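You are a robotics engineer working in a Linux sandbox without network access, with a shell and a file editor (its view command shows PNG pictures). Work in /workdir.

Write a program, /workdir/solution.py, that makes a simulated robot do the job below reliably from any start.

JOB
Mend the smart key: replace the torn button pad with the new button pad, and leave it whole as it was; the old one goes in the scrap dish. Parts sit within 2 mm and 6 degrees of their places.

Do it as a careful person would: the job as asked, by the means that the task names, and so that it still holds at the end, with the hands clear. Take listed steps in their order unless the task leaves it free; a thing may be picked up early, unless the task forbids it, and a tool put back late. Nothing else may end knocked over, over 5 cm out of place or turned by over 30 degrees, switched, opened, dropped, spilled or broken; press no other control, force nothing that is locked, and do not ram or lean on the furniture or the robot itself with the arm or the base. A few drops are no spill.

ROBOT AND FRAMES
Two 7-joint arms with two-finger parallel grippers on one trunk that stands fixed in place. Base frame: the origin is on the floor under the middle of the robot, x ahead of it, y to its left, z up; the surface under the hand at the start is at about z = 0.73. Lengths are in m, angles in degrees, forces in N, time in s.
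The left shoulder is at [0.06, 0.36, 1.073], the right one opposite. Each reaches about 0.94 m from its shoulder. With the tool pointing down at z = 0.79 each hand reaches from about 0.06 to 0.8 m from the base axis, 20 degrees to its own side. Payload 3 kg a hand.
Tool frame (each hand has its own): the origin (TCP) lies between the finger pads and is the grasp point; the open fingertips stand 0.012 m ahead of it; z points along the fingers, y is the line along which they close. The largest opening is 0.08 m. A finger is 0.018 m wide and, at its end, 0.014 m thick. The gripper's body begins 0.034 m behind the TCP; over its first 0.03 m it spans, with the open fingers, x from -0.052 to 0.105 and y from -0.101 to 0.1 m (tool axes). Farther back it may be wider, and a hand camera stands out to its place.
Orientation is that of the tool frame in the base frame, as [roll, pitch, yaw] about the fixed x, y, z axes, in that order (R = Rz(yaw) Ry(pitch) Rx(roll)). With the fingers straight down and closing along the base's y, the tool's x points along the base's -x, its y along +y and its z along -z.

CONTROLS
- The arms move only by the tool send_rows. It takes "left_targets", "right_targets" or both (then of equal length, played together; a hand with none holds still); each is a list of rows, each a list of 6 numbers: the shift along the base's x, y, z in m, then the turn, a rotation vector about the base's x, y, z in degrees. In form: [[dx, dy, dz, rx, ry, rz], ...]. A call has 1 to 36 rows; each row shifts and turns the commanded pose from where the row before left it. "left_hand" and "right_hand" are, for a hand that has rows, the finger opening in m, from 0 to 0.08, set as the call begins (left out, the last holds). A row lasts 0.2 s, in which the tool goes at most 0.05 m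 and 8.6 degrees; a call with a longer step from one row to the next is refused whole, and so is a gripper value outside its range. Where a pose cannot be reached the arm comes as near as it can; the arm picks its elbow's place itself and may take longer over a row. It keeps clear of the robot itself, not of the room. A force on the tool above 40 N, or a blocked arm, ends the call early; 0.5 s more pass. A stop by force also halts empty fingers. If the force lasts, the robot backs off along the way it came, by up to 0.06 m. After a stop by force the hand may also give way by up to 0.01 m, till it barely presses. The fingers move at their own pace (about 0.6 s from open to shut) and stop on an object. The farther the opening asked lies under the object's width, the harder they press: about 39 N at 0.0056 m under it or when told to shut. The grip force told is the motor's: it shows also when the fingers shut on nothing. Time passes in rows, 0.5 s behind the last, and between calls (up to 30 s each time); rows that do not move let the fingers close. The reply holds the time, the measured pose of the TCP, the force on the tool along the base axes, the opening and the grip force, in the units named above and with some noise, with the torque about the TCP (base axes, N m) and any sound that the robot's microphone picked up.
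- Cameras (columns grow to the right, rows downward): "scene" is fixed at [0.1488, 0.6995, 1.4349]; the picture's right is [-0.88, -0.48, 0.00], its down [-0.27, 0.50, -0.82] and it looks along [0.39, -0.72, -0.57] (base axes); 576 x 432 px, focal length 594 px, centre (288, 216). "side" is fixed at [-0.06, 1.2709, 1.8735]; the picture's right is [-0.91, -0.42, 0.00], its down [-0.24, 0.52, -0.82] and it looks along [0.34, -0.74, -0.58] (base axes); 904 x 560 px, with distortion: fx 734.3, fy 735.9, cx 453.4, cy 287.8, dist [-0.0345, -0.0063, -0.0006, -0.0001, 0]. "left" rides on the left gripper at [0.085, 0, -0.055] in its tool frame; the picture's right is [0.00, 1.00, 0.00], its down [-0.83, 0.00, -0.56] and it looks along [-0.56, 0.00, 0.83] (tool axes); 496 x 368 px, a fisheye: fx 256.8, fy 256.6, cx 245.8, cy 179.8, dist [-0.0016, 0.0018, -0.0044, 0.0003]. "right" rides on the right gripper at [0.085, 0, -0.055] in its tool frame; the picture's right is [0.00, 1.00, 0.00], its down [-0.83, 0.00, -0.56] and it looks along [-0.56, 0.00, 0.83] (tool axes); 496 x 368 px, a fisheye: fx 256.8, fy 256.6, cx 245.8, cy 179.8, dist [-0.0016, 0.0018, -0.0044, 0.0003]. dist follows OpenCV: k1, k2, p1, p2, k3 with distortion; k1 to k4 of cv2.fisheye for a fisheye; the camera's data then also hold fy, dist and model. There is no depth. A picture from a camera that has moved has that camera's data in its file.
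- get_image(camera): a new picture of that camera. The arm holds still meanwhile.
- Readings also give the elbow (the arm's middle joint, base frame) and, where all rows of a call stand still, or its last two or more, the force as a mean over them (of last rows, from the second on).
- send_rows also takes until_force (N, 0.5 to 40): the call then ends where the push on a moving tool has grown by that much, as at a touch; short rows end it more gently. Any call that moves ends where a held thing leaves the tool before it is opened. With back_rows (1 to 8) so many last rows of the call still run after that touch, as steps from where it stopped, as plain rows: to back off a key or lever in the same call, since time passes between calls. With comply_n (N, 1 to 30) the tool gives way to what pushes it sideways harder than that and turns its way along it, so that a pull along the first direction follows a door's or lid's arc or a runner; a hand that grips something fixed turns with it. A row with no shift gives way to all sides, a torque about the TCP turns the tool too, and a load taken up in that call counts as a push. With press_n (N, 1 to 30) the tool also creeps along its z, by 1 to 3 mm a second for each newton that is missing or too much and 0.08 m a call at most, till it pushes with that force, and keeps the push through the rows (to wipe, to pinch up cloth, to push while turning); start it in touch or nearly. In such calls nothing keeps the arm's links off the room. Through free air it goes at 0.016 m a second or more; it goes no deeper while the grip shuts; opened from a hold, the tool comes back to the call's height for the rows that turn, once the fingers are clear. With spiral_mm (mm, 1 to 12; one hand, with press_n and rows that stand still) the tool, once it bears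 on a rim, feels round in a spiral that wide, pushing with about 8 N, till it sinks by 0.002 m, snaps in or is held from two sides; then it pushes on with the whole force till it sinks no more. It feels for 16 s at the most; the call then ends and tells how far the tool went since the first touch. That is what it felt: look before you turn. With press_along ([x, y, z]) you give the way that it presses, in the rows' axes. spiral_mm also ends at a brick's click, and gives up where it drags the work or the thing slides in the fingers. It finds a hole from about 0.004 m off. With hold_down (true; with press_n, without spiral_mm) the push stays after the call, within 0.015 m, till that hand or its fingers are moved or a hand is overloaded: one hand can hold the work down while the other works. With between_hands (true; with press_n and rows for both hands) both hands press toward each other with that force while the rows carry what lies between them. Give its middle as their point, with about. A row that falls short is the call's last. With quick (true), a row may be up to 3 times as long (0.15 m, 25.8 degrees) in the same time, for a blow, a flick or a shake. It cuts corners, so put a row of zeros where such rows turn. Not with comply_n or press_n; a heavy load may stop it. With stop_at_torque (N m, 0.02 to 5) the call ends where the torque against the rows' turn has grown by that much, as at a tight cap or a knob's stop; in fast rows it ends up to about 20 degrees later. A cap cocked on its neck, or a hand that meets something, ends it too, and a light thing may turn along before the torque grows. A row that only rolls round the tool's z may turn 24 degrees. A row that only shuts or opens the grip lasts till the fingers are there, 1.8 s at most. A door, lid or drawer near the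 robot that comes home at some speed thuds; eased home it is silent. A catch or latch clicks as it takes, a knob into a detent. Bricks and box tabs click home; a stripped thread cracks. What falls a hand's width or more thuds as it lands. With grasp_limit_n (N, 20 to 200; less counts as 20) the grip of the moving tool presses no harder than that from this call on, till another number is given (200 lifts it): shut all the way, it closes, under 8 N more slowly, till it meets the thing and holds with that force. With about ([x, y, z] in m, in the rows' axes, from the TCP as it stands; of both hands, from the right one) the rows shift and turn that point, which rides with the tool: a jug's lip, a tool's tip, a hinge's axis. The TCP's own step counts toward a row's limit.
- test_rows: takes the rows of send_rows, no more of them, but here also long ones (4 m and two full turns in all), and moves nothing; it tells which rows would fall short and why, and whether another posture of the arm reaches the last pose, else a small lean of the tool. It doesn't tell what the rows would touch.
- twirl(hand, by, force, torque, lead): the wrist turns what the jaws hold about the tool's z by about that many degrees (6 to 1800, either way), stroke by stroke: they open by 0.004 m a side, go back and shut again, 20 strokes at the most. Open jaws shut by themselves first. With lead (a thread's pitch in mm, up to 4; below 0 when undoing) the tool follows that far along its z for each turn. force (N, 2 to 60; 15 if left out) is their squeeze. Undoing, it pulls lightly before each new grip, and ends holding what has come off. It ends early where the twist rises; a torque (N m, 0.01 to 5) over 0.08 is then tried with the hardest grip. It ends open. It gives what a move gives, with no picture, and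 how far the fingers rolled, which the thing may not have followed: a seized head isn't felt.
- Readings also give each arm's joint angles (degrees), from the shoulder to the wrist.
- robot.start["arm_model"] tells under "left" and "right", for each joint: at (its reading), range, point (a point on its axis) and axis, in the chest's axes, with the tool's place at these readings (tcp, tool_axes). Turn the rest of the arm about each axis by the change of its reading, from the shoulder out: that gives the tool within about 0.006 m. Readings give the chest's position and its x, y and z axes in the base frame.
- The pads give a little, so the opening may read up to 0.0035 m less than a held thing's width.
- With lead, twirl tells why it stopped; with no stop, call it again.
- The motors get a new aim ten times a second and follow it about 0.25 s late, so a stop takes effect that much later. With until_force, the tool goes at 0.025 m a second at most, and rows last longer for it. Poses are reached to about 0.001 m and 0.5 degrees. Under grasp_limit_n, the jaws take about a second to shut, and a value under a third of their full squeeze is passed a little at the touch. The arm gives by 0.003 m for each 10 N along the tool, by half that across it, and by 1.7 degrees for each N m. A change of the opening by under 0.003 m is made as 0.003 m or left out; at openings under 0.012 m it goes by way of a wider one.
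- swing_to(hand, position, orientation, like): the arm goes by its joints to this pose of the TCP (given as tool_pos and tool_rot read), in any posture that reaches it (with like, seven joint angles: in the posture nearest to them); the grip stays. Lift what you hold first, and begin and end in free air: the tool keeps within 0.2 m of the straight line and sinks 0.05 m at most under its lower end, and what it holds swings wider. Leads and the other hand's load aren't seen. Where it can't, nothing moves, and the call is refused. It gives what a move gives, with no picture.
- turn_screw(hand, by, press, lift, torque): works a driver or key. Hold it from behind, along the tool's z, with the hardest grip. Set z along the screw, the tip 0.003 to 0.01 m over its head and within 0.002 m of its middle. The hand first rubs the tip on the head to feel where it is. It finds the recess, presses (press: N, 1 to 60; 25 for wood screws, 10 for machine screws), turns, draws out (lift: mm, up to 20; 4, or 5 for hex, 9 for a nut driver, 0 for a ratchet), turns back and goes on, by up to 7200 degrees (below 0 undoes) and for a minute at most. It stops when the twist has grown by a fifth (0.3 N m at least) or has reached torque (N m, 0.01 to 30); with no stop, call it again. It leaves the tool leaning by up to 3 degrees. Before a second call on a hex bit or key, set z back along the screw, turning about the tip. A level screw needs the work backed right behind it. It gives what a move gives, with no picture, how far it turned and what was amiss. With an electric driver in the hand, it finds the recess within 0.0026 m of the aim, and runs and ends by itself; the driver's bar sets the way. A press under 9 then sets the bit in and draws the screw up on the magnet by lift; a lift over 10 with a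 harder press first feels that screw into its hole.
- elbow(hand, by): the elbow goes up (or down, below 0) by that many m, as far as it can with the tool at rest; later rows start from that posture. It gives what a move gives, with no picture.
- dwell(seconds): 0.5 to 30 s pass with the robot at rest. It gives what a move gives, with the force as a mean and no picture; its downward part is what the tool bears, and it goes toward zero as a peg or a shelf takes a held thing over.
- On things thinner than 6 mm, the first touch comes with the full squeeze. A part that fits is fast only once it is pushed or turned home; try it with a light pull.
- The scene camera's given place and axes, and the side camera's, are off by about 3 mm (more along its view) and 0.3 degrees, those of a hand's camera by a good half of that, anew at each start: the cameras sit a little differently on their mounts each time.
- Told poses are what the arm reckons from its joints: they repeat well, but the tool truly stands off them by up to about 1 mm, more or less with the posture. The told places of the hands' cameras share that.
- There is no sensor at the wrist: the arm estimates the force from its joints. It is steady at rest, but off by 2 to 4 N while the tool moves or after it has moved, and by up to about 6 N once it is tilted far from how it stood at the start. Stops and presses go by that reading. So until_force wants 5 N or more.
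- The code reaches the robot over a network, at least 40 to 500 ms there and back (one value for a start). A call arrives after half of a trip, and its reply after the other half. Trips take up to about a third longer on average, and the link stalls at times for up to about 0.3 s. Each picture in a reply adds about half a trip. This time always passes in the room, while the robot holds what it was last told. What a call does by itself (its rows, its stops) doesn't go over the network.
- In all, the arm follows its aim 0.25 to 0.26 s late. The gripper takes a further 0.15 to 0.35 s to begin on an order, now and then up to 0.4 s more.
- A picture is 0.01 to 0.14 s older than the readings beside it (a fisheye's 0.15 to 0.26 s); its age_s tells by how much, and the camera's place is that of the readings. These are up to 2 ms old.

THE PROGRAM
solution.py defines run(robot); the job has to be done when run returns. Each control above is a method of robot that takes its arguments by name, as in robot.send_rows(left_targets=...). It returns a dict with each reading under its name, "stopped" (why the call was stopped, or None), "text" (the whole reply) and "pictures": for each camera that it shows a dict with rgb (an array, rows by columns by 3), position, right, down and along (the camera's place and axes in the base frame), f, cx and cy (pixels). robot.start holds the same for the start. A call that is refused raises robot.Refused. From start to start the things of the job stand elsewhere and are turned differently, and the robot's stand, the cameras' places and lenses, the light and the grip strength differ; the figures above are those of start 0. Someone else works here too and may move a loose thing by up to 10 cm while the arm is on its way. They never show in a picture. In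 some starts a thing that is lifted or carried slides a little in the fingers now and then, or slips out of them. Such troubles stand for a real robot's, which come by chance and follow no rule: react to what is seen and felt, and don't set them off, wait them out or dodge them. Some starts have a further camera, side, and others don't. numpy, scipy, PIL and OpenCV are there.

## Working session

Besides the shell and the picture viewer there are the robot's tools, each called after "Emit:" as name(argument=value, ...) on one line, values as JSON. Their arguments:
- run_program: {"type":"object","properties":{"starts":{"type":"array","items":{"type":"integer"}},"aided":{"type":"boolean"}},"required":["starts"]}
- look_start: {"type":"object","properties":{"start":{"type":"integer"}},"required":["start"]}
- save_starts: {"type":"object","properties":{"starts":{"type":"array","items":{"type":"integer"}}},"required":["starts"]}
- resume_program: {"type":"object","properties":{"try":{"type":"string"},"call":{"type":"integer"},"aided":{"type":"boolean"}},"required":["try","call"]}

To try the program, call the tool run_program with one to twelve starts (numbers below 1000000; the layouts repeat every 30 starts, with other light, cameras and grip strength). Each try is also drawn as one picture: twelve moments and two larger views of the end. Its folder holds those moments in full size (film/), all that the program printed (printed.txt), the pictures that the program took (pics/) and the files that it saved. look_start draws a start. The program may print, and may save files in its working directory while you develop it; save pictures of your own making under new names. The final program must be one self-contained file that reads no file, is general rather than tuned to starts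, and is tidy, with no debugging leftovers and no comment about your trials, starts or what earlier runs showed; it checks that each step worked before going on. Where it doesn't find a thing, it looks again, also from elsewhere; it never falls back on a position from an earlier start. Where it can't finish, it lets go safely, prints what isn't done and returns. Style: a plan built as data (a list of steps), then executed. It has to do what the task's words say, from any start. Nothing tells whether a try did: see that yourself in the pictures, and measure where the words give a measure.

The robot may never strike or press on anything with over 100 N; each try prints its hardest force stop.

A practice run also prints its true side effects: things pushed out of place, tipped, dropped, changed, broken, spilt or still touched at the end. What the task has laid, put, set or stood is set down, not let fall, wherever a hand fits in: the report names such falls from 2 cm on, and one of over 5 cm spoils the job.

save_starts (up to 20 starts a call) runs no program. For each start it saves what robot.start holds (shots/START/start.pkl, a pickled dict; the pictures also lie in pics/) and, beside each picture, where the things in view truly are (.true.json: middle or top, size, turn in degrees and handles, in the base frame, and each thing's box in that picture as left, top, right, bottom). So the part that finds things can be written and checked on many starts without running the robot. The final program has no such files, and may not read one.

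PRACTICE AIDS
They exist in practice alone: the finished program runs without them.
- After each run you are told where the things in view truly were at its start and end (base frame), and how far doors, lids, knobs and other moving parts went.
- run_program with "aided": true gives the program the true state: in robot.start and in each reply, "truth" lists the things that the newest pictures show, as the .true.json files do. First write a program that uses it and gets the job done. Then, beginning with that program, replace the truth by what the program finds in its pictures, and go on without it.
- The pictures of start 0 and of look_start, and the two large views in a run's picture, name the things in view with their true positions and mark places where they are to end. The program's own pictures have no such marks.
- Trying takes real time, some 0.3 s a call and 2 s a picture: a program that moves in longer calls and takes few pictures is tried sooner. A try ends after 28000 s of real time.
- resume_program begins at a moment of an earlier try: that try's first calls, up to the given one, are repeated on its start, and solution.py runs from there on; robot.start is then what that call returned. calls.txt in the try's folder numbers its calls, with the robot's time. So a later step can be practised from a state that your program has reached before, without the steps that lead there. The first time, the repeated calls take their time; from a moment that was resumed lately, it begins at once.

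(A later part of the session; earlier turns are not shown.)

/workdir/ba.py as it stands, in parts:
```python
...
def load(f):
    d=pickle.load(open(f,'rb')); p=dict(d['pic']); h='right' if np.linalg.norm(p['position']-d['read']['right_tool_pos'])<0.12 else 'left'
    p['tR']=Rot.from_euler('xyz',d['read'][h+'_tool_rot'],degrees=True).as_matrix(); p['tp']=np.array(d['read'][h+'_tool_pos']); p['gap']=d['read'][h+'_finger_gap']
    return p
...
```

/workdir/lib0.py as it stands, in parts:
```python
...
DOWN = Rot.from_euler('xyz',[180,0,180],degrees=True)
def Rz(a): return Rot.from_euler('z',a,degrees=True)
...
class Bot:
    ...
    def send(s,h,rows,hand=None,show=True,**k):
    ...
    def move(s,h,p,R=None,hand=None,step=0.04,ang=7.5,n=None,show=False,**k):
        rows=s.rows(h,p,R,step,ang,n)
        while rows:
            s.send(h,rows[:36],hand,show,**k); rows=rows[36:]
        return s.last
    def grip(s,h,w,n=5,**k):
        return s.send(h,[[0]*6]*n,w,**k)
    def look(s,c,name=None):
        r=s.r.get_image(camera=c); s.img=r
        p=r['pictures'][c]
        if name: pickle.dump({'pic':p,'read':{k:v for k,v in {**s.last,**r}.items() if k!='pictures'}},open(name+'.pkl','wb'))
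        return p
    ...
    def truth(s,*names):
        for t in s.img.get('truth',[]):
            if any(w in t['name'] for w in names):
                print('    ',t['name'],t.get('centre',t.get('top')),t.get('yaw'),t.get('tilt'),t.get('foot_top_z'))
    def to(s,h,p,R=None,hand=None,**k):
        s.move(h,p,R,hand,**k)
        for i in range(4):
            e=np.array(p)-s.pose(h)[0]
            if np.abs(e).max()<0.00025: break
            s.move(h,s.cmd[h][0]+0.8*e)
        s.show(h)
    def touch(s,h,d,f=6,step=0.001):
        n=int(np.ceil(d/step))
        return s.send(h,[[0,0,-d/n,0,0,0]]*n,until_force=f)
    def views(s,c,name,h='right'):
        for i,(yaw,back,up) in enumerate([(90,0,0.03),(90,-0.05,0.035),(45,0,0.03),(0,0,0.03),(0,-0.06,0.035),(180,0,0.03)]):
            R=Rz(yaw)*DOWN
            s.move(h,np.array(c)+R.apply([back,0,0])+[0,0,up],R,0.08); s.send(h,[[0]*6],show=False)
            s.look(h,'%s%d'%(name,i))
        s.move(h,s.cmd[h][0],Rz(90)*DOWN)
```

View /workdir/v/a.png

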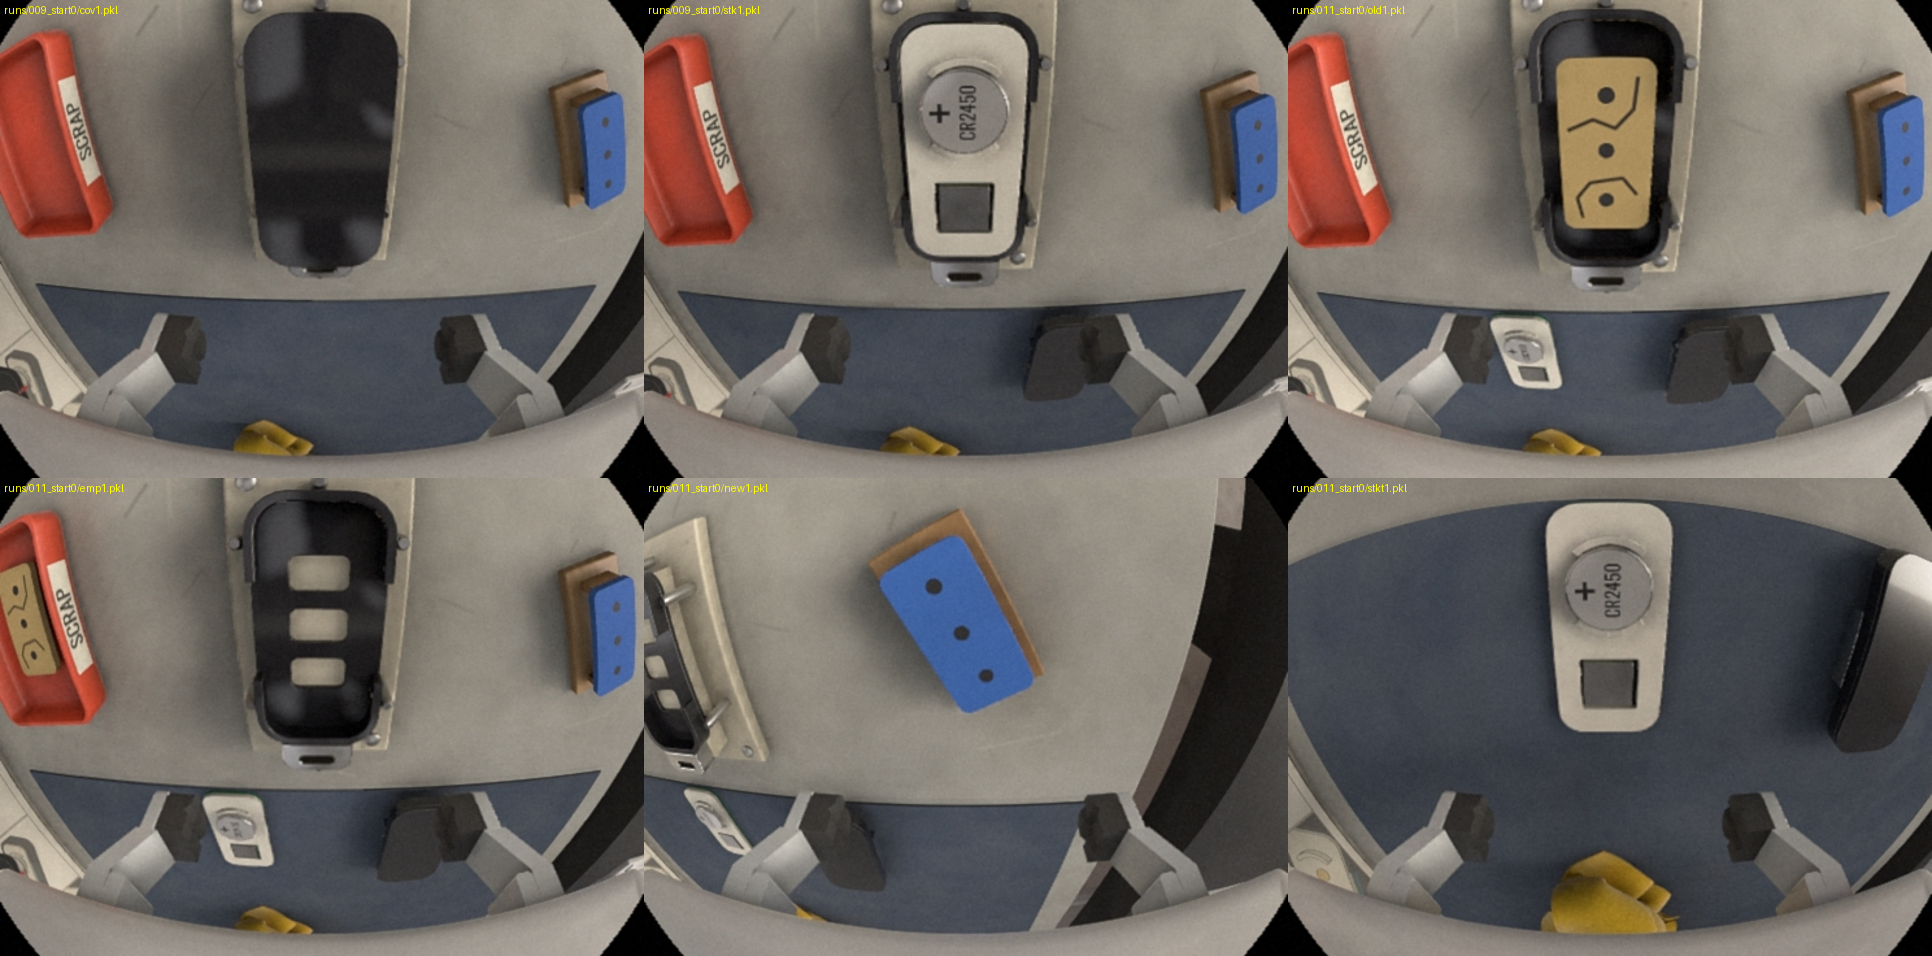

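View /workdir/v/b.png

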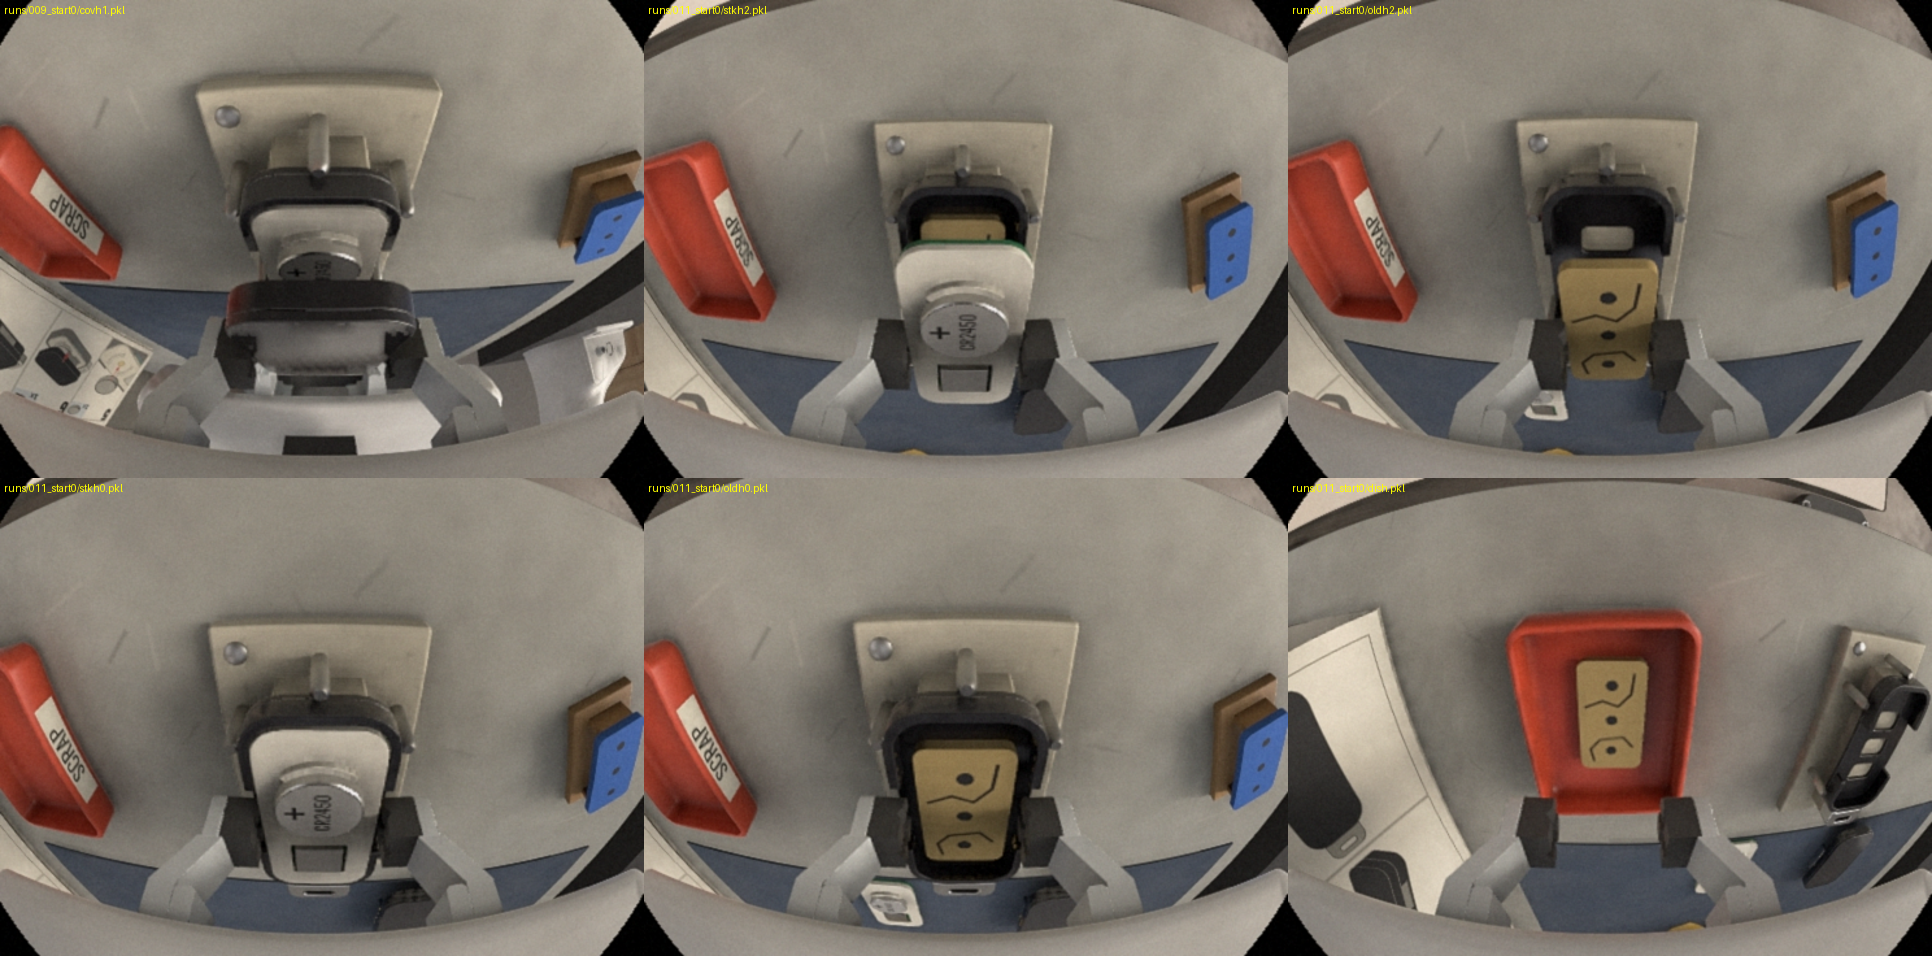

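View /workdir/start0/pics/000_scene.png

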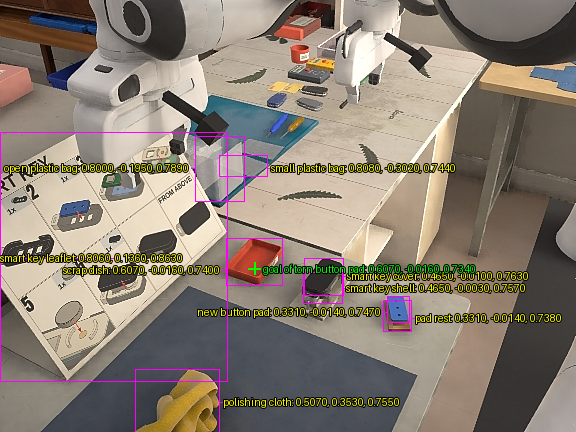

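```bash
cd /workdir; tail -5 runs/011_start0/calls.txt | cut -c1-200; cat runs/011_start0/printed.txt | cut -c1-170 | tail -70; python3 -c "
import pickle;P=pickle.load(open('P.pkl','rb'));print({k:round(float(v),2) for k,v in P.items()})"
```

```text
175 225.8 s get_image
176 231.4 s send_rows
177 232.2 s send_rows
178 232.4 s get_image
179 235.6 s send_rows
t97 r [0.4652, -0.0101, 0.7774] [-0.1, -0.3, -0.1] F [0.3, -1.1, 0.3] g 0.0386 0.0  
t100 r [0.4649, -0.0099, 0.7671] [-0.1, -0.2, -0.1] F [0.2, -1.0, 1.6] g 0.0386 0.1 stopped in row 13 (right hand): the force on the tool change 
t102 r [0.4648, -0.0101, 0.7679] [-0.1, -0.3, -0.1] F [1.2, -0.7, 0.0] g 0.0386 0.0  
t104 r [0.4648, -0.0101, 0.7679] [-0.1, -0.3, -0.1] F [1.3, -0.6, 0.1] g 0.0343 38.7  
t106 r [0.4644, -0.0103, 0.7939] [-0.1, -0.2, -0.1] F [0.4, 0.6, -1.2] g 0.0343 39.5  
     smart key circuit board [0.464, -0.011, 0.787] -90.0 0 [0.784, 0.789]
     cell carrier [0.464, -0.01, 0.788] -90.0 0 [0.786, 0.791]
     large coin cell [0.464, -0.024, 0.791] -90.0 0 [0.788, 0.793]
     smart key shell [0.465, -0.004, 0.757] -90.0 0 [0.752, 0.762]
t112 r [0.5146, 0.1298, 0.7447] [-0.1, -0.1, 0.0] F [0.1, -0.4, 2.4] g 0.0343 38.3 stopped in row 10 (right hand): the force on the tool change 
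     smart key circuit board [0.515, 0.13, 0.738] -90.0 0 [0.735, 0.74]
     cell carrier [0.515, 0.13, 0.739] -90.0 0 [0.737, 0.742]
     large coin cell [0.515, 0.116, 0.742] -90.0 0 [0.739, 0.744]
     smart key shell [0.465, -0.004, 0.757] -90.0 0 [0.752, 0.762]
t114 r [0.5146, 0.1299, 0.7447] [-0.1, -0.1, 0.0] F [0.0, -0.4, 2.7] g 0.0451 0.1  
     smart key circuit board [0.515, 0.13, 0.735] -90.0 0 [0.732, 0.737]
     cell carrier [0.514, 0.13, 0.736] -90.0 0 [0.734, 0.739]
     large coin cell [0.514, 0.116, 0.739] -90.0 0 [0.736, 0.741]
     smart key shell [0.465, -0.004, 0.757] -90.0 0 [0.752, 0.762]
     torn button pad [0.465, -0.011, 0.755] -90.0 0 [0.752, 0.759]
     smart key shell [0.465, -0.004, 0.757] -90.0 0 [0.752, 0.762]
t168 r [0.4652, -0.009, 0.775] [0.3, 0.2, 0.0] F [-0.7, 0.4, 1.6] g 0.0365 0.1  
t172 r [0.4657, -0.0087, 0.7669] [0.3, 0.2, 0.0] F [-0.8, 0.0, 1.5] g 0.0365 0.0 stopped in row 12 (right hand): the force on the tool change 
t173 r [0.4653, -0.0093, 0.7682] [0.3, 0.2, 0.0] F [-1.0, 0.8, 0.7] g 0.0365 0.0  
t176 r [0.4654, -0.0093, 0.7682] [0.4, 0.2, 0.0] F [-1.2, 0.6, 0.6] g 0.0264 16.9  
t178 r [0.4646, -0.0094, 0.7927] [0.3, 0.2, 0.0] F [-0.7, -1.1, -0.4] g 0.0264 17.2  
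     torn button pad [0.465, -0.011, 0.78] -90.0 0 [0.777, 0.783]
     smart key shell [0.465, -0.004, 0.757] -91.0 0 [0.752, 0.762]
t184 r [0.6071, -0.0163, 0.75] [-0.2, -0.1, 0.1] F [-0.9, -1.4, 0.8] g 0.0264 17.1 stopped in row 9 (right hand): the force on the tool changed 
     torn button pad [0.607, -0.018, 0.737] -90.0 0 [0.734, 0.741]
t186 r [0.6064, -0.0168, 0.7498] [-0.2, -0.1, 0.1] F [-0.2, -1.0, 1.2] g 0.0334 0.0  
     torn button pad [0.604, -0.019, 0.737] -90.0 0 [0.734, 0.74]
     scrap dish [0.606, -0.016, 0.74] -87.0 0 [0.73, 0.75]
     smart key shell [0.465, -0.004, 0.757] -91.0 0 [0.752, 0.762]
{'cx': 0.65, 'cy': -0.42, 'cz': -1.31, 'rx': -0.07, 'ry': -0.04, 'rz': -0.14, 'ds': 17.0, 'dr': 2.35, 'pL': 56.0, 'pW': 28.21, 'pr': 4.29, 'pt': 3.88, 'hL': 11.0, 'hW': 18.05, 'hr': 2.7, 'hs': 17.0, 'ht': 1.8, 'cL': 84.0, 'cW': 41.72, 'cr': 12.68, 'sL': 77.0, 'sW': 35.24, 'sr': 8.61, 'st': 3.5, 'wu': 19.03, 'wL': 19.08, 'wW': 19.03, 'eu': -14.0, 'er': 12.2, 'ez': 5.0, 'oL': 83.93, 'oW': 41.51, 'orr': 12.04, 'oz': 7.55, 'lu': 49.0, 'lL': 5.0, 'lW': 13.0, 'newx': 331.7, 'newy': -12.78, 'newz': 750.0, 'newa': -61.63, 'oldx': 465.67, 'oldy': -9.89, 'oldz': 758.58, 'olda': 89.86, 'empx': 465.91, 'empy': -9.56, 'empz': 754.42, 'empa': 89.38, 'covx': 465.72, 'covy': -9.16, 'covz': 770.9, 'cova': 90.16, 'stkx': 465.69, 'stky': -9.4, 'stkz': 762.11, 'stka': 89.67, 'stktx': 515.01, 'stkty': 130.75, 'stktz': 736.01, 'stkta': 90.32}
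```

```bash
cd /workdir; cat > main.py <<'E'
def run(robot):
    b=Bot(robot); h='right'
    ST=('board','carrier','cell','shell')
    Z=[[0]*6]
    N=np.array([0.3317,-0.0128,0]); RN=Rz(118.4)*DOWN
    b.move(h,N+[0,0,0.80],RN,0.040)
    b.to(h,N+[0,0,0.7597],RN,step=0.015); b.look(h,'n0')
    b.grip(h,0.0,8,grasp_limit_n=20); b.look(h,'n1'); b.truth('new')
    b.send(h,[[0,0,0.002,0,0,0]]*3+[[0,0,0.008,0,0,0]]*3+Z); b.look(h,'n2'); b.truth('new')
    K=np.array([0.4659,-0.0096,0]); R=Rz(89.4)*DOWN
    b.move(h,K+[0,0,0.79],R); b.to(h,K+[0,0,0.775],R); b.look(h,'n3'); b.truth('new','shell')
    b.touch(h,0.010); b.look(h,'n4'); b.truth('new','shell')
    b.grip(h,0.033); b.move(h,K+[0,0,0.80],R); b.look(h,'n5'); b.truth('new','shell')
    S=np.array([0.5150,0.13075,0]); RS=Rz(90.3)*DOWN
    b.move(h,S+[0,0,0.80],RS,0.045); b.to(h,S+[0,0,0.750],RS); b.touch(h,0.01); b.look(h,'s0')
    b.grip(h,0.0,6,grasp_limit_n=200); b.look(h,'s1'); b.truth(*ST)
    b.send(h,[[0,0,0.002,0,0,0]]*3+[[0,0,0.01,0,0,0]]*4+Z); b.look(h,'s2'); b.truth(*ST)
    b.move(h,K+[0,0,0.79],R); b.to(h,K+[0,0,0.778],R); b.look(h,'s3'); b.truth(*ST)
    b.touch(h,0.012); b.look(h,'s4'); b.truth(*ST)
    b.grip(h,0.039); b.move(h,K+[0,0,0.80],R); b.look(h,'s5'); b.truth(*ST,'new')
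    C=np.array([0.405,0.13,0])
    b.move(h,C+[0,0,0.80],R,0.06); b.send(h,Z); b.look(h,'c0'); b.truth('cover')
E
cat lib0.py main.py > solution.py
```

```text
(no output)
```

Emit:
resume_program(try="011_start0", call=179, aided=true)

```text
start 0: the program ran to its end; ended at 288 s after 47 calls; force stops 0; side effects: none; picture: runs/012_start0/film.png
truly, at the start (base frame, m): new button pad middle [0.331, -0.014, 0.747], turned -62.0 degrees; smart key cover middle [0.465, -0.01, 0.763], turned -90.0 degrees; scrap top [0.607, -0.016, 0.734], turned -87.0 degrees; smart key leaflet middle [0.806, 0.136, 0.863], turned -91.0 degrees; smart key shell middle [0.465, -0.003, 0.757], turned -90.0 degrees; polishing cloth middle [0.507, 0.353, 0.755], its own corners [[0.464, 0.328, 0.748], [0.518, 0.255, 0.733], [0.56, 0.352, 0.733], [0.444, 0.466, 0.733]], 22% lying open; scrap dish middle [0.607, -0.016, 0.74], turned -87.0 degrees; open plastic bag middle [0.8, -0.195, 0.789]; pad rest middle [0.331, -0.014, 0.738], turned -62.0 degrees; small plastic bag middle [0.808, -0.302, 0.744]
truly, at the end (base frame, m): new button pad middle [0.466, -0.01, 0.755], turned -90.0 degrees; smart key circuit board middle [0.465, -0.011, 0.761], turned -90.0 degrees; cell carrier middle [0.465, -0.01, 0.763], turned -90.0 degrees; large coin cell middle [0.465, -0.024, 0.765], turned -90.0 degrees; smart key cover middle [0.405, 0.131, 0.74], turned -90.0 degrees; scrap top [0.606, -0.016, 0.734], turned -87.0 degrees; smart key shell middle [0.466, -0.004, 0.757], turned -90.0 degrees; pad rest middle [0.331, -0.013, 0.738], turned -62.0 degrees; polishing cloth middle [0.507, 0.353, 0.755], its own corners [[0.464, 0.328, 0.748], [0.518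, 0.255, 0.733], [0.56, 0.352, 0.733], [0.444, 0.466, 0.733]], 22% lying open; scrap dish middle [0.606, -0.016, 0.74], turned -87.0 degrees; care kit case middle [0.45, 0.645, 0.744], turned -90.0 degrees; smart key leaflet middle [0.806, 0.136, 0.863], turned -91.0 degrees
2, 0.762]
t257 r [0.4659, -0.0095, 0.768] [-0.2, -0.1, -0.7] F [-0.6, 0.7, 1.2] g 0.0334 0.0  
     new button pad [0.466, -0.01, 0.755] -91.0 0 [0.752, 0.759]
     smart key shell [0.465, -0.003, 0.757] -91.0 0 [0.752, 0.762]
t264 r [0.5155, 0.1308, 0.7498] [0.3, 0.0, 0.2] F [-1.8, -0.3, -0.1] g 0.0454 0.1  
t267 r [0.516, 0.1311, 0.7444] [0.3, 0.0, 0.2] F [-1.2, 1.2, 0.2] g 0.0454 0.1 stopped in row 10 (right hand): the force on the tool change 
t269 r [0.5152, 0.1309, 0.7446] [0.3, 0.0, 0.2] F [-0.3, 0.7, 0.4] g 0.0341 38.6  
     smart key circuit board [0.515, 0.13, 0.735] -90.0 0 [0.732, 0.737]
     cell carrier [0.515, 0.13, 0.736] -90.0 0 [0.734, 0.739]
     large coin cell [0.515, 0.116, 0.739] -90.0 0 [0.736, 0.741]
     smart key shell [0.465, -0.003, 0.757] -91.0 0 [0.752, 0.762]
t272 r [0.5153, 0.1307, 0.7902] [0.3, 0.0, 0.2] F [0.4, -0.9, -1.7] g 0.0341 39.1  
     smart key circuit board [0.515, 0.129, 0.78] -90.0 0 [0.778, 0.783]
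     cell carrier [0.515, 0.13, 0.782] -90.0 0 [0.779, 0.785]
     large coin cell [0.515, 0.116, 0.784] -90.0 0 [0.782, 0.787]
     smart key shell [0.465, -0.003, 0.757] -91.0 0 [0.752, 0.762]
t279 r [0.4664, -0.0099, 0.7776] [-0.0, -0.0, -0.3] F [0.8, -0.2, 0.9] g 0.0341 38.8  
     smart key circuit board [0.466, -0.011, 0.768] -90.0 1 [0.765, 0.771]
     cell carrier [0.466, -0.011, 0.769] -90.0 0 [0.767, 0.772]
     large coin cell [0.466, -0.025, 0.772] -90.0 0 [0.769, 0.775]
     smart key shell [0.465, -0.003, 0.757] -91.0 0 [0.752, 0.762]
t282 r [0.4667, -0.01, 0.7738] [-0.0, -0.0, -0.3] F [0.3, -1.3, 0.9] g 0.0341 38.8 stopped in row 8 (right hand): the force on the tool changed 
     smart key circuit board [0.467, -0.011, 0.764] -90.0 0 [0.761, 0.767]
     cell carrier [0.467, -0.011, 0.766] -90.0 0 [0.763, 0.768]
     large coin cell [0.466, -0.025, 0.768] -90.0 0 [0.765, 0.771]
     smart key shell [0.466, -0.004, 0.757] -90.0 0 [0.752, 0.762]
t284 r [0.4655, -0.0095, 0.774] [-0.0, -0.0, -0.3] F [0.5, -1.3, 1.2] g 0.0391 0.0  
     new button pad [0.466, -0.01, 0.755] -90.0 0 [0.752, 0.759]
     smart key circuit board [0.465, -0.011, 0.761] -90.0 0 [0.758, 0.764]
     cell carrier [0.465, -0.01, 0.763] -90.0 0 [0.76, 0.765]
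     large coin cell [0.465, -0.024, 0.765] -90.0 0 [0.763, 0.768]
     smart key shell [0.466, -0.004, 0.757] -90.0 0 [0.752, 0.762]
t288 r [0.4044, 0.1302, 0.7998] [-0.0, 0.0, -0.8] F [0.6, 0.6, 1.5] g 0.06 0.1  
     smart key cover [0.405, 0.131, 0.74] -90.0 0 [0.732, 0.748]
```

```bash
cd /workdir; cat runs/012_start0/printed.txt | cut -c1-170 | head -24; cd runs/012_start0; python3 ../../mont.py ../../v/a.png n0.pkl n1.pkl n2.pkl n3.pkl n4.pkl n5.pkl s0.pkl s1.pkl s2.pkl s3.pkl s4.pkl s5.pkl -c 4 -s 2 -b 125,90,375,350 -g 0.8
```

```text
t240 r [0.3318, -0.0127, 0.7595] [-0.0, -0.0, 28.3] F [0.8, -0.5, 0.6] g 0.0398 0.0  
t244 r [0.3321, -0.0127, 0.7597] [0.0, -0.1, 28.3] F [0.8, 0.1, 0.6] g 0.0264 18.5  
     new button pad [0.332, -0.013, 0.747] -62.0 0 [0.744, 0.75]
t246 r [0.3316, -0.0131, 0.7896] [0.0, -0.1, 28.3] F [0.5, -0.8, -1.2] g 0.0264 18.3  
     new button pad [0.332, -0.013, 0.777] -62.0 0 [0.773, 0.78]
t251 r [0.4657, -0.0095, 0.7752] [-0.2, -0.1, -0.7] F [-0.5, 0.6, 1.1] g 0.0264 18.1  
     new button pad [0.465, -0.01, 0.762] -91.0 0 [0.759, 0.766]
     smart key shell [0.465, -0.004, 0.757] -91.0 0 [0.752, 0.762]
t254 r [0.4659, -0.0095, 0.768] [-0.2, -0.1, -0.7] F [-0.6, 0.6, 1.3] g 0.0264 18.3 stopped in row 10 (right hand): the force on the tool change 
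     new button pad [0.466, -0.01, 0.755] -91.0 0 [0.752, 0.758]
     smart key shell [0.465, -0.003, 0.757] -91.0 0 [0.752, 0.762]
t257 r [0.4659, -0.0095, 0.768] [-0.2, -0.1, -0.7] F [-0.6, 0.7, 1.2] g 0.0334 0.0  
     new button pad [0.466, -0.01, 0.755] -91.0 0 [0.752, 0.759]
     smart key shell [0.465, -0.003, 0.757] -91.0 0 [0.752, 0.762]
t264 r [0.5155, 0.1308, 0.7498] [0.3, 0.0, 0.2] F [-1.8, -0.3, -0.1] g 0.0454 0.1  
t267 r [0.516, 0.1311, 0.7444] [0.3, 0.0, 0.2] F [-1.2, 1.2, 0.2] g 0.0454 0.1 stopped in row 10 (right hand): the force on the tool change 
t269 r [0.5152, 0.1309, 0.7446] [0.3, 0.0, 0.2] F [-0.3, 0.7, 0.4] g 0.0341 38.6  
     smart key circuit board [0.515, 0.13, 0.735] -90.0 0 [0.732, 0.737]
     cell carrier [0.515, 0.13, 0.736] -90.0 0 [0.734, 0.739]
     large coin cell [0.515, 0.116, 0.739] -90.0 0 [0.736, 0.741]
     smart key shell [0.465, -0.003, 0.757] -91.0 0 [0.752, 0.762]
t272 r [0.5153, 0.1307, 0.7902] [0.3, 0.0, 0.2] F [0.4, -0.9, -1.7] g 0.0341 39.1  
     smart key circuit board [0.515, 0.129, 0.78] -90.0 0 [0.778, 0.783]
     cell carrier [0.515, 0.13, 0.782] -90.0 0 [0.779, 0.785]
```

View /workdir/v/a.png

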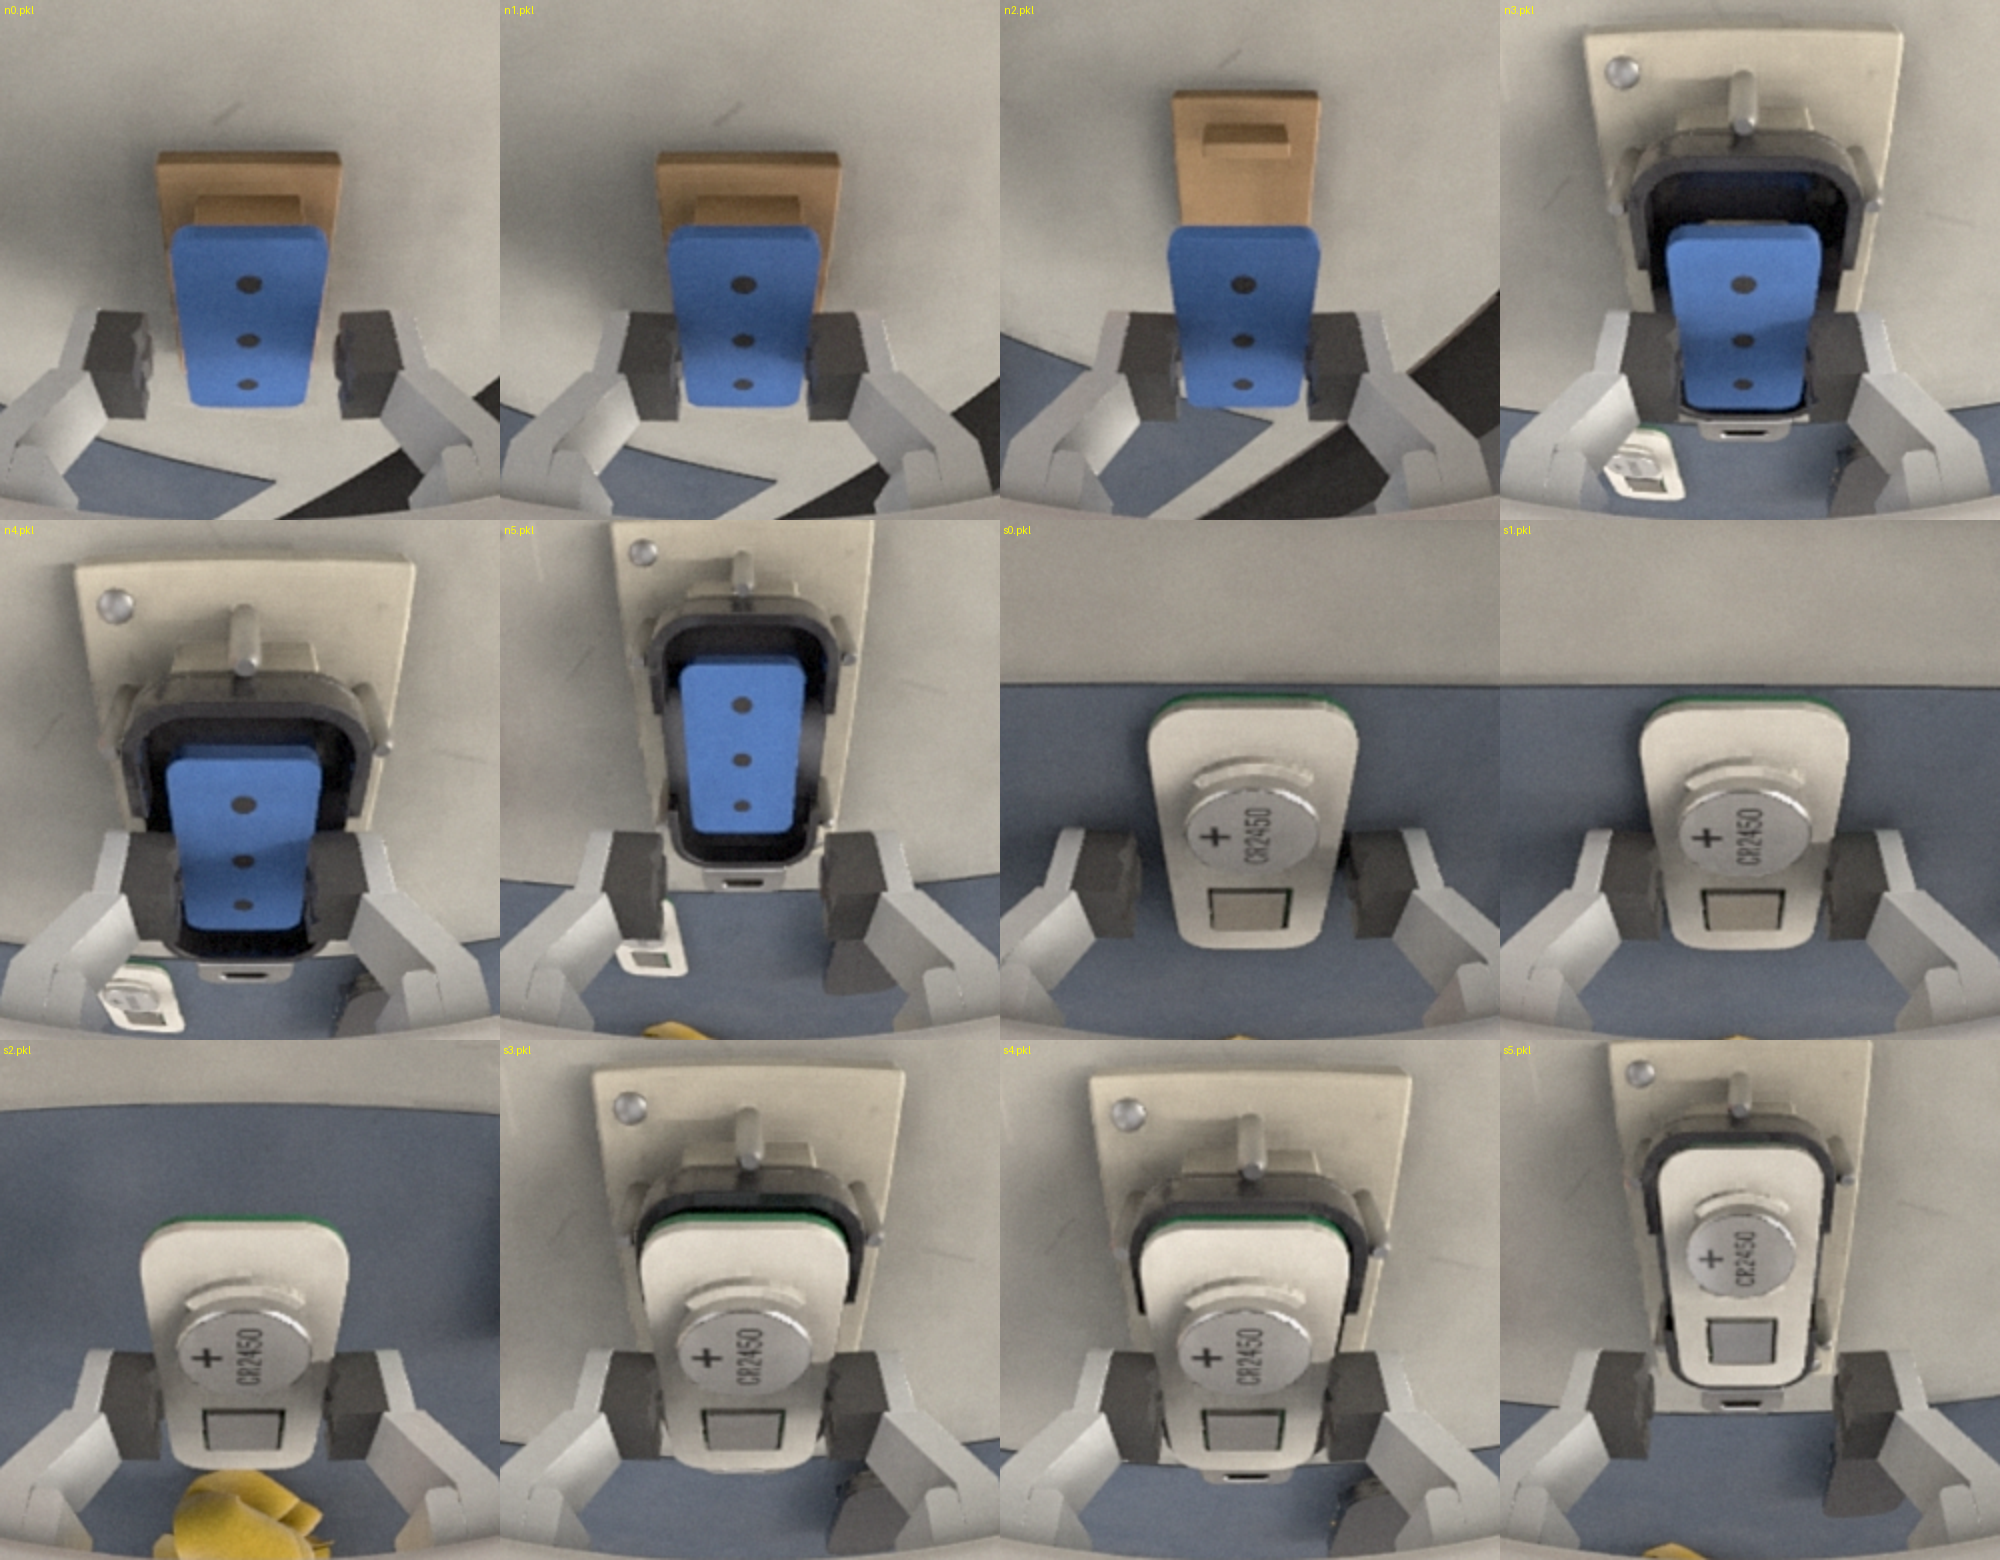

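```bash
cd /workdir; tail -1 runs/012_start0/calls.txt; cat > main.py <<'E'
def run(robot):
    b=Bot(robot); h='right'
    ST=('board','carrier','cell','shell','cover')
    Z=[[0]*6]
    K=np.array([0.4662,-0.0098,0]); R=Rz(90)*DOWN
    C=np.array([0.4055,0.1312,0])
    b.move(h,C+[0,0,0.78],R,0.056); b.to(h,C+[0,0,0.748],R,step=0.015); b.look(h,'c0')
    b.grip(h,0.0,6); b.look(h,'c1'); b.truth('cover')
    b.send(h,[[0,0,0.002,0,0,0]]*3+[[0,0,0.01,0,0,0]]*4+Z); b.look(h,'c2'); b.truth('cover')
    b.move(h,K+[0,0,0.795],R); b.to(h,K+[0,0,0.782],R); b.look(h,'c3'); b.truth('cover','shell')
    b.touch(h,0.016); b.look(h,'c4'); b.truth('cover','shell')
    for i in range(8):
        L=b.send(h,[[0,0,-0.001,0,0,0]]+Z*3)
        if L['right_ft_force'][2]>28: break
    b.look(h,'c5'); b.truth(*ST)
    print(b.last['text'])
    b.send(h,[[0,0,0.001,0,0,0]]*(i+1)+Z)
    b.grip(h,0.056); b.move(h,K+[0,0,0.80],R); b.send(h,Z); b.look(h,'c6'); b.truth(*ST)
    b.views(K+[0,0,0.771],'fin')
E
cat lib0.py main.py > solution.py
```

```text
226 288.1 s get_image
```

Emit:
resume_program(try="012_start0", call=226, aided=true)

```text
start 0: the program ran to its end; ended at 350 s after 53 calls; force stops 0; side effects: none; picture: runs/013_start0/film.png
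truly, at the start (base frame, m): new button pad middle [0.331, -0.014, 0.747], turned -62.0 degrees; smart key cover middle [0.465, -0.01, 0.763], turned -90.0 degrees; scrap top [0.607, -0.016, 0.734], turned -87.0 degrees; smart key leaflet middle [0.806, 0.136, 0.863], turned -91.0 degrees; smart key shell middle [0.465, -0.003, 0.757], turned -90.0 degrees; polishing cloth middle [0.507, 0.353, 0.755], its own corners [[0.464, 0.328, 0.748], [0.518, 0.255, 0.733], [0.56, 0.352, 0.733], [0.444, 0.466, 0.733]], 22% lying open; scrap dish middle [0.607, -0.016, 0.74], turned -87.0 degrees; open plastic bag middle [0.8, -0.195, 0.789]; pad rest middle [0.331, -0.014, 0.738], turned -62.0 degrees; small plastic bag middle [0.808, -0.302, 0.744]
truly, at the end (base frame, m): new button pad middle [0.466, -0.009, 0.755], turned -90.0 degrees; smart key circuit board middle [0.466, -0.009, 0.761], turned -90.0 degrees; cell carrier middle [0.466, -0.009, 0.763], turned -90.0 degrees; large coin cell middle [0.466, -0.023, 0.765], turned -90.0 degrees; smart key cover middle [0.466, -0.009, 0.764], turned -90.0 degrees; torn button pad middle [0.604, -0.019, 0.737], turned -90.0 degrees; scrap top [0.606, -0.016, 0.734], turned -87.0 degrees; smart key shell middle [0.466, -0.003, 0.757], turned -90.0 degrees; pad rest middle [0.331, -0.013, 0.738], turned -62.0 degrees; scrap dish middle [0.606, -0.016, 0.74], turned -87.0 degrees; polishing cloth middle [0.507, 0.353, 0.755], its own corners [[0.464, 0.328, 0.748], [0.518, 0.255, 0.733], [0.56, 0.352, 0.733], [0.444, 0.466, 0.733]], 22% lying open; smart key leaflet middle [0.806, 0.136, 0.863], turned -91.0 degrees; care kit case middle [0.45, 0.645, 0.744], turned -90.0 degrees; open plastic bag middle [0.8, -0.195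, 0.789]
0.0 0 [0.752, 0.762]
t310 r [0.4667, -0.009, 0.777] [0.0, -0.0, 0.1] F [0.4, -1.5, 2.4] g 0.0415 39.1  
t311 r [0.4666, -0.009, 0.7769] [0.0, -0.0, 0.1] F [-0.4, -1.9, 4.2] g 0.0415 38.6  
t313 r [0.4667, -0.0089, 0.7769] [0.1, 0.0, 0.1] F [-0.9, -2.2, 6.4] g 0.0415 39.1  
t314 r [0.4659, -0.0092, 0.7733] [-0.1, -0.0, 0.1] F [-0.4, -0.2, -0.4] g 0.0415 38.8  
t316 r [0.4659, -0.0093, 0.7723] [-0.1, -0.0, 0.1] F [-0.8, -0.2, 0.7] g 0.0415 39.3  
t317 r [0.4661, -0.0093, 0.7714] [-0.1, -0.0, 0.1] F [-1.4, 0.7, 1.3] g 0.0415 38.6  
t319 r [0.4662, -0.0093, 0.7714] [-0.1, -0.0, 0.1] F [-1.5, 0.6, 3.0] g 0.0415 38.6  
t320 r [0.4664, -0.0092, 0.7713] [-0.1, -0.0, 0.1] F [-2.2, -0.5, 5.7] g 0.0415 38.6  
     smart key circuit board [0.466, -0.009, 0.761] -90.0 0 [0.758, 0.764]
     cell carrier [0.466, -0.009, 0.763] -90.0 0 [0.76, 0.765]
     large coin cell [0.466, -0.023, 0.765] -90.0 0 [0.763, 0.768]
     smart key cover [0.466, -0.009, 0.764] -90.0 0 [0.756, 0.772]
     smart key shell [0.466, -0.003, 0.757] -90.0 0 [0.752, 0.762]
time: 320.2
left_tool_pos: [0.4662, 0.3197, 0.9202]
left_tool_rot: [180.0, 35.0, 90.0]
left_ft_force: [-0.3, 0.1, -4.8]
left_mean force: [-0.37, 0.07, -4.88]
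left_torque: [-0.26, -0.21, 0.18]
left_finger_gap: 0.0799
left_grip_force: 0.1
left_joint angles: [7.9, -4.5, -12.9, 150.2, 47.7, 48.9, -131.8]
left_elbow: [0.1169, 0.3711, 1.3941]
right_tool_pos: [0.4664, -0.0092, 0.7713]
right_tool_rot: [-180.0, -0.1, -89.9]
right_ft_force: [-2.2, -0.5, 5.7]
right_mean force: [-2.18, -0.22, 5.52]
right_torque: [-0.05, -0.29, 0.11]
right_finger_gap: 0.0415
right_grip_force: 38.6
right_joint angles: [33.0, 30.4, 6.8, 128.0, -9.3, 22.0, -42.6]
right_elbow: [0.248, -0.2261, 1.3041]
right joints allow a turn about the tool's z of: [210.0, -200.0]
chest position: [-0.0001, -0.0001, 1.0732]
chest axes: [[1.0, 0.0, 0.0001], [0.0, 1.0, 0.0], [-0.0001, 0.0, 1.0]]
t323 r [0.4662, -0.0096, 0.7773] [-0.1, -0.0, 0.1] F [-0.1, 0.5, -0.3] g 0.0415 38.9  
t325 r [0.4663, -0.0096, 0.7773] [-0.1, -0.0, 0.1] F [-0.1, 0.2, -0.1] g 0.0564 0.0  
t327 r [0.4661, -0.0106, 0.7993] [-0.1, -0.0, 0.1] F [0.3, 0.2, -0.1] g 0.0564 0.2  
     smart key circuit board [0.466, -0.009, 0.761] -90.0 0 [0.758, 0.764]
     cell carrier [0.466, -0.009, 0.763] -90.0 0 [0.76, 0.765]
     large coin cell [0.466, -0.023, 0.765] -90.0 0 [0.763, 0.768]
     smart key cover [0.466, -0.009, 0.764] -90.0 0 [0.756, 0.772]
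     smart key shell [0.466, -0.003, 0.757] -90.0 0 [0.752, 0.762]
```

```bash
cd /workdir; cat runs/013_start0/printed.txt | cut -c1-170 | head -16; cat runs/013_start0/calls.txt | tail -54 | head -34 | tr '\n' ';'; cd runs/013_start0; python3 ../../mont.py ../../v/a.png c0.pkl c1.pkl c2.pkl c3.pkl c4.pkl c5.pkl c6.pkl fin3.pkl -c 4 -s 2 -b 125,90,375,350 -g 0.6
```

```text
t294 r [0.4048, 0.131, 0.7476] [-0.1, -0.0, 0.1] F [-0.1, -1.4, 1.1] g 0.0562 0.1  
t297 r [0.4053, 0.1304, 0.7477] [-0.1, -0.0, 0.1] F [-0.4, -2.1, 0.9] g 0.0415 39.5  
     smart key cover [0.405, 0.131, 0.74] -90.0 0 [0.732, 0.748]
t300 r [0.4052, 0.1302, 0.794] [-0.1, -0.0, 0.0] F [-0.8, 0.1, -0.3] g 0.0415 38.4  
     smart key cover [0.405, 0.131, 0.786] -90.0 0 [0.778, 0.794]
t306 r [0.4662, -0.0093, 0.7821] [-0.1, -0.0, 0.1] F [-2.3, -0.5, 0.9] g 0.0415 39.4  
     smart key cover [0.466, -0.009, 0.775] -90.0 0 [0.766, 0.783]
     smart key shell [0.466, -0.004, 0.757] -90.0 0 [0.752, 0.762]
t308 r [0.4667, -0.0088, 0.7777] [0.0, -0.0, 0.1] F [-0.3, -1.4, 1.8] g 0.0415 38.9 stopped in row 8 (right hand): the force on the tool changed 
     smart key cover [0.466, -0.008, 0.77] -90.0 0 [0.762, 0.778]
     smart key shell [0.466, -0.004, 0.757] -90.0 0 [0.752, 0.762]
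t310 r [0.4667, -0.009, 0.777] [0.0, -0.0, 0.1] F [0.4, -1.5, 2.4] g 0.0415 39.1  
t311 r [0.4666, -0.009, 0.7769] [0.0, -0.0, 0.1] F [-0.4, -1.9, 4.2] g 0.0415 38.6  
t313 r [0.4667, -0.0089, 0.7769] [0.1, 0.0, 0.1] F [-0.9, -2.2, 6.4] g 0.0415 39.1  
t314 r [0.4659, -0.0092, 0.7733] [-0.1, -0.0, 0.1] F [-0.4, -0.2, -0.4] g 0.0415 38.8  
t316 r [0.4659, -0.0093, 0.7723] [-0.1, -0.0, 0.1] F [-0.8, -0.2, 0.7] g 0.0415 39.3  
226 288.1 s get_image;227 289.6 s send_rows;228 290.8 s send_rows;229 291.7 s send_rows;230 292.6 s send_rows;231 293.5 s send_rows;232 294.4 s send_rows;233 294.5 s get_image;234 296.9 s send_rows;235 297.1 s get_image;236 299.5 s send_rows;237 299.7 s get_image;238 301.2 s send_rows;239 302.1 s send_rows;240 303.0 s send_rows;241 303.9 s send_rows;242 304.8 s send_rows;243 305.6 s send_rows;244 305.8 s get_image;245 308.1 s send_rows;246 308.3 s get_image;247 309.9 s send_rows;248 311.3 s send_rows;249 312.8 s send_rows;250 314.3 s send_rows;251 315.8 s send_rows;252 317.3 s send_rows;253 318.8 s send_rows;254 320.2 s send_rows;255 320.4 s get_image;256 323.0 s send_rows;257 325.1 s send_rows;258 325.9 s send_rows;259 326.8 s send_rows;
```

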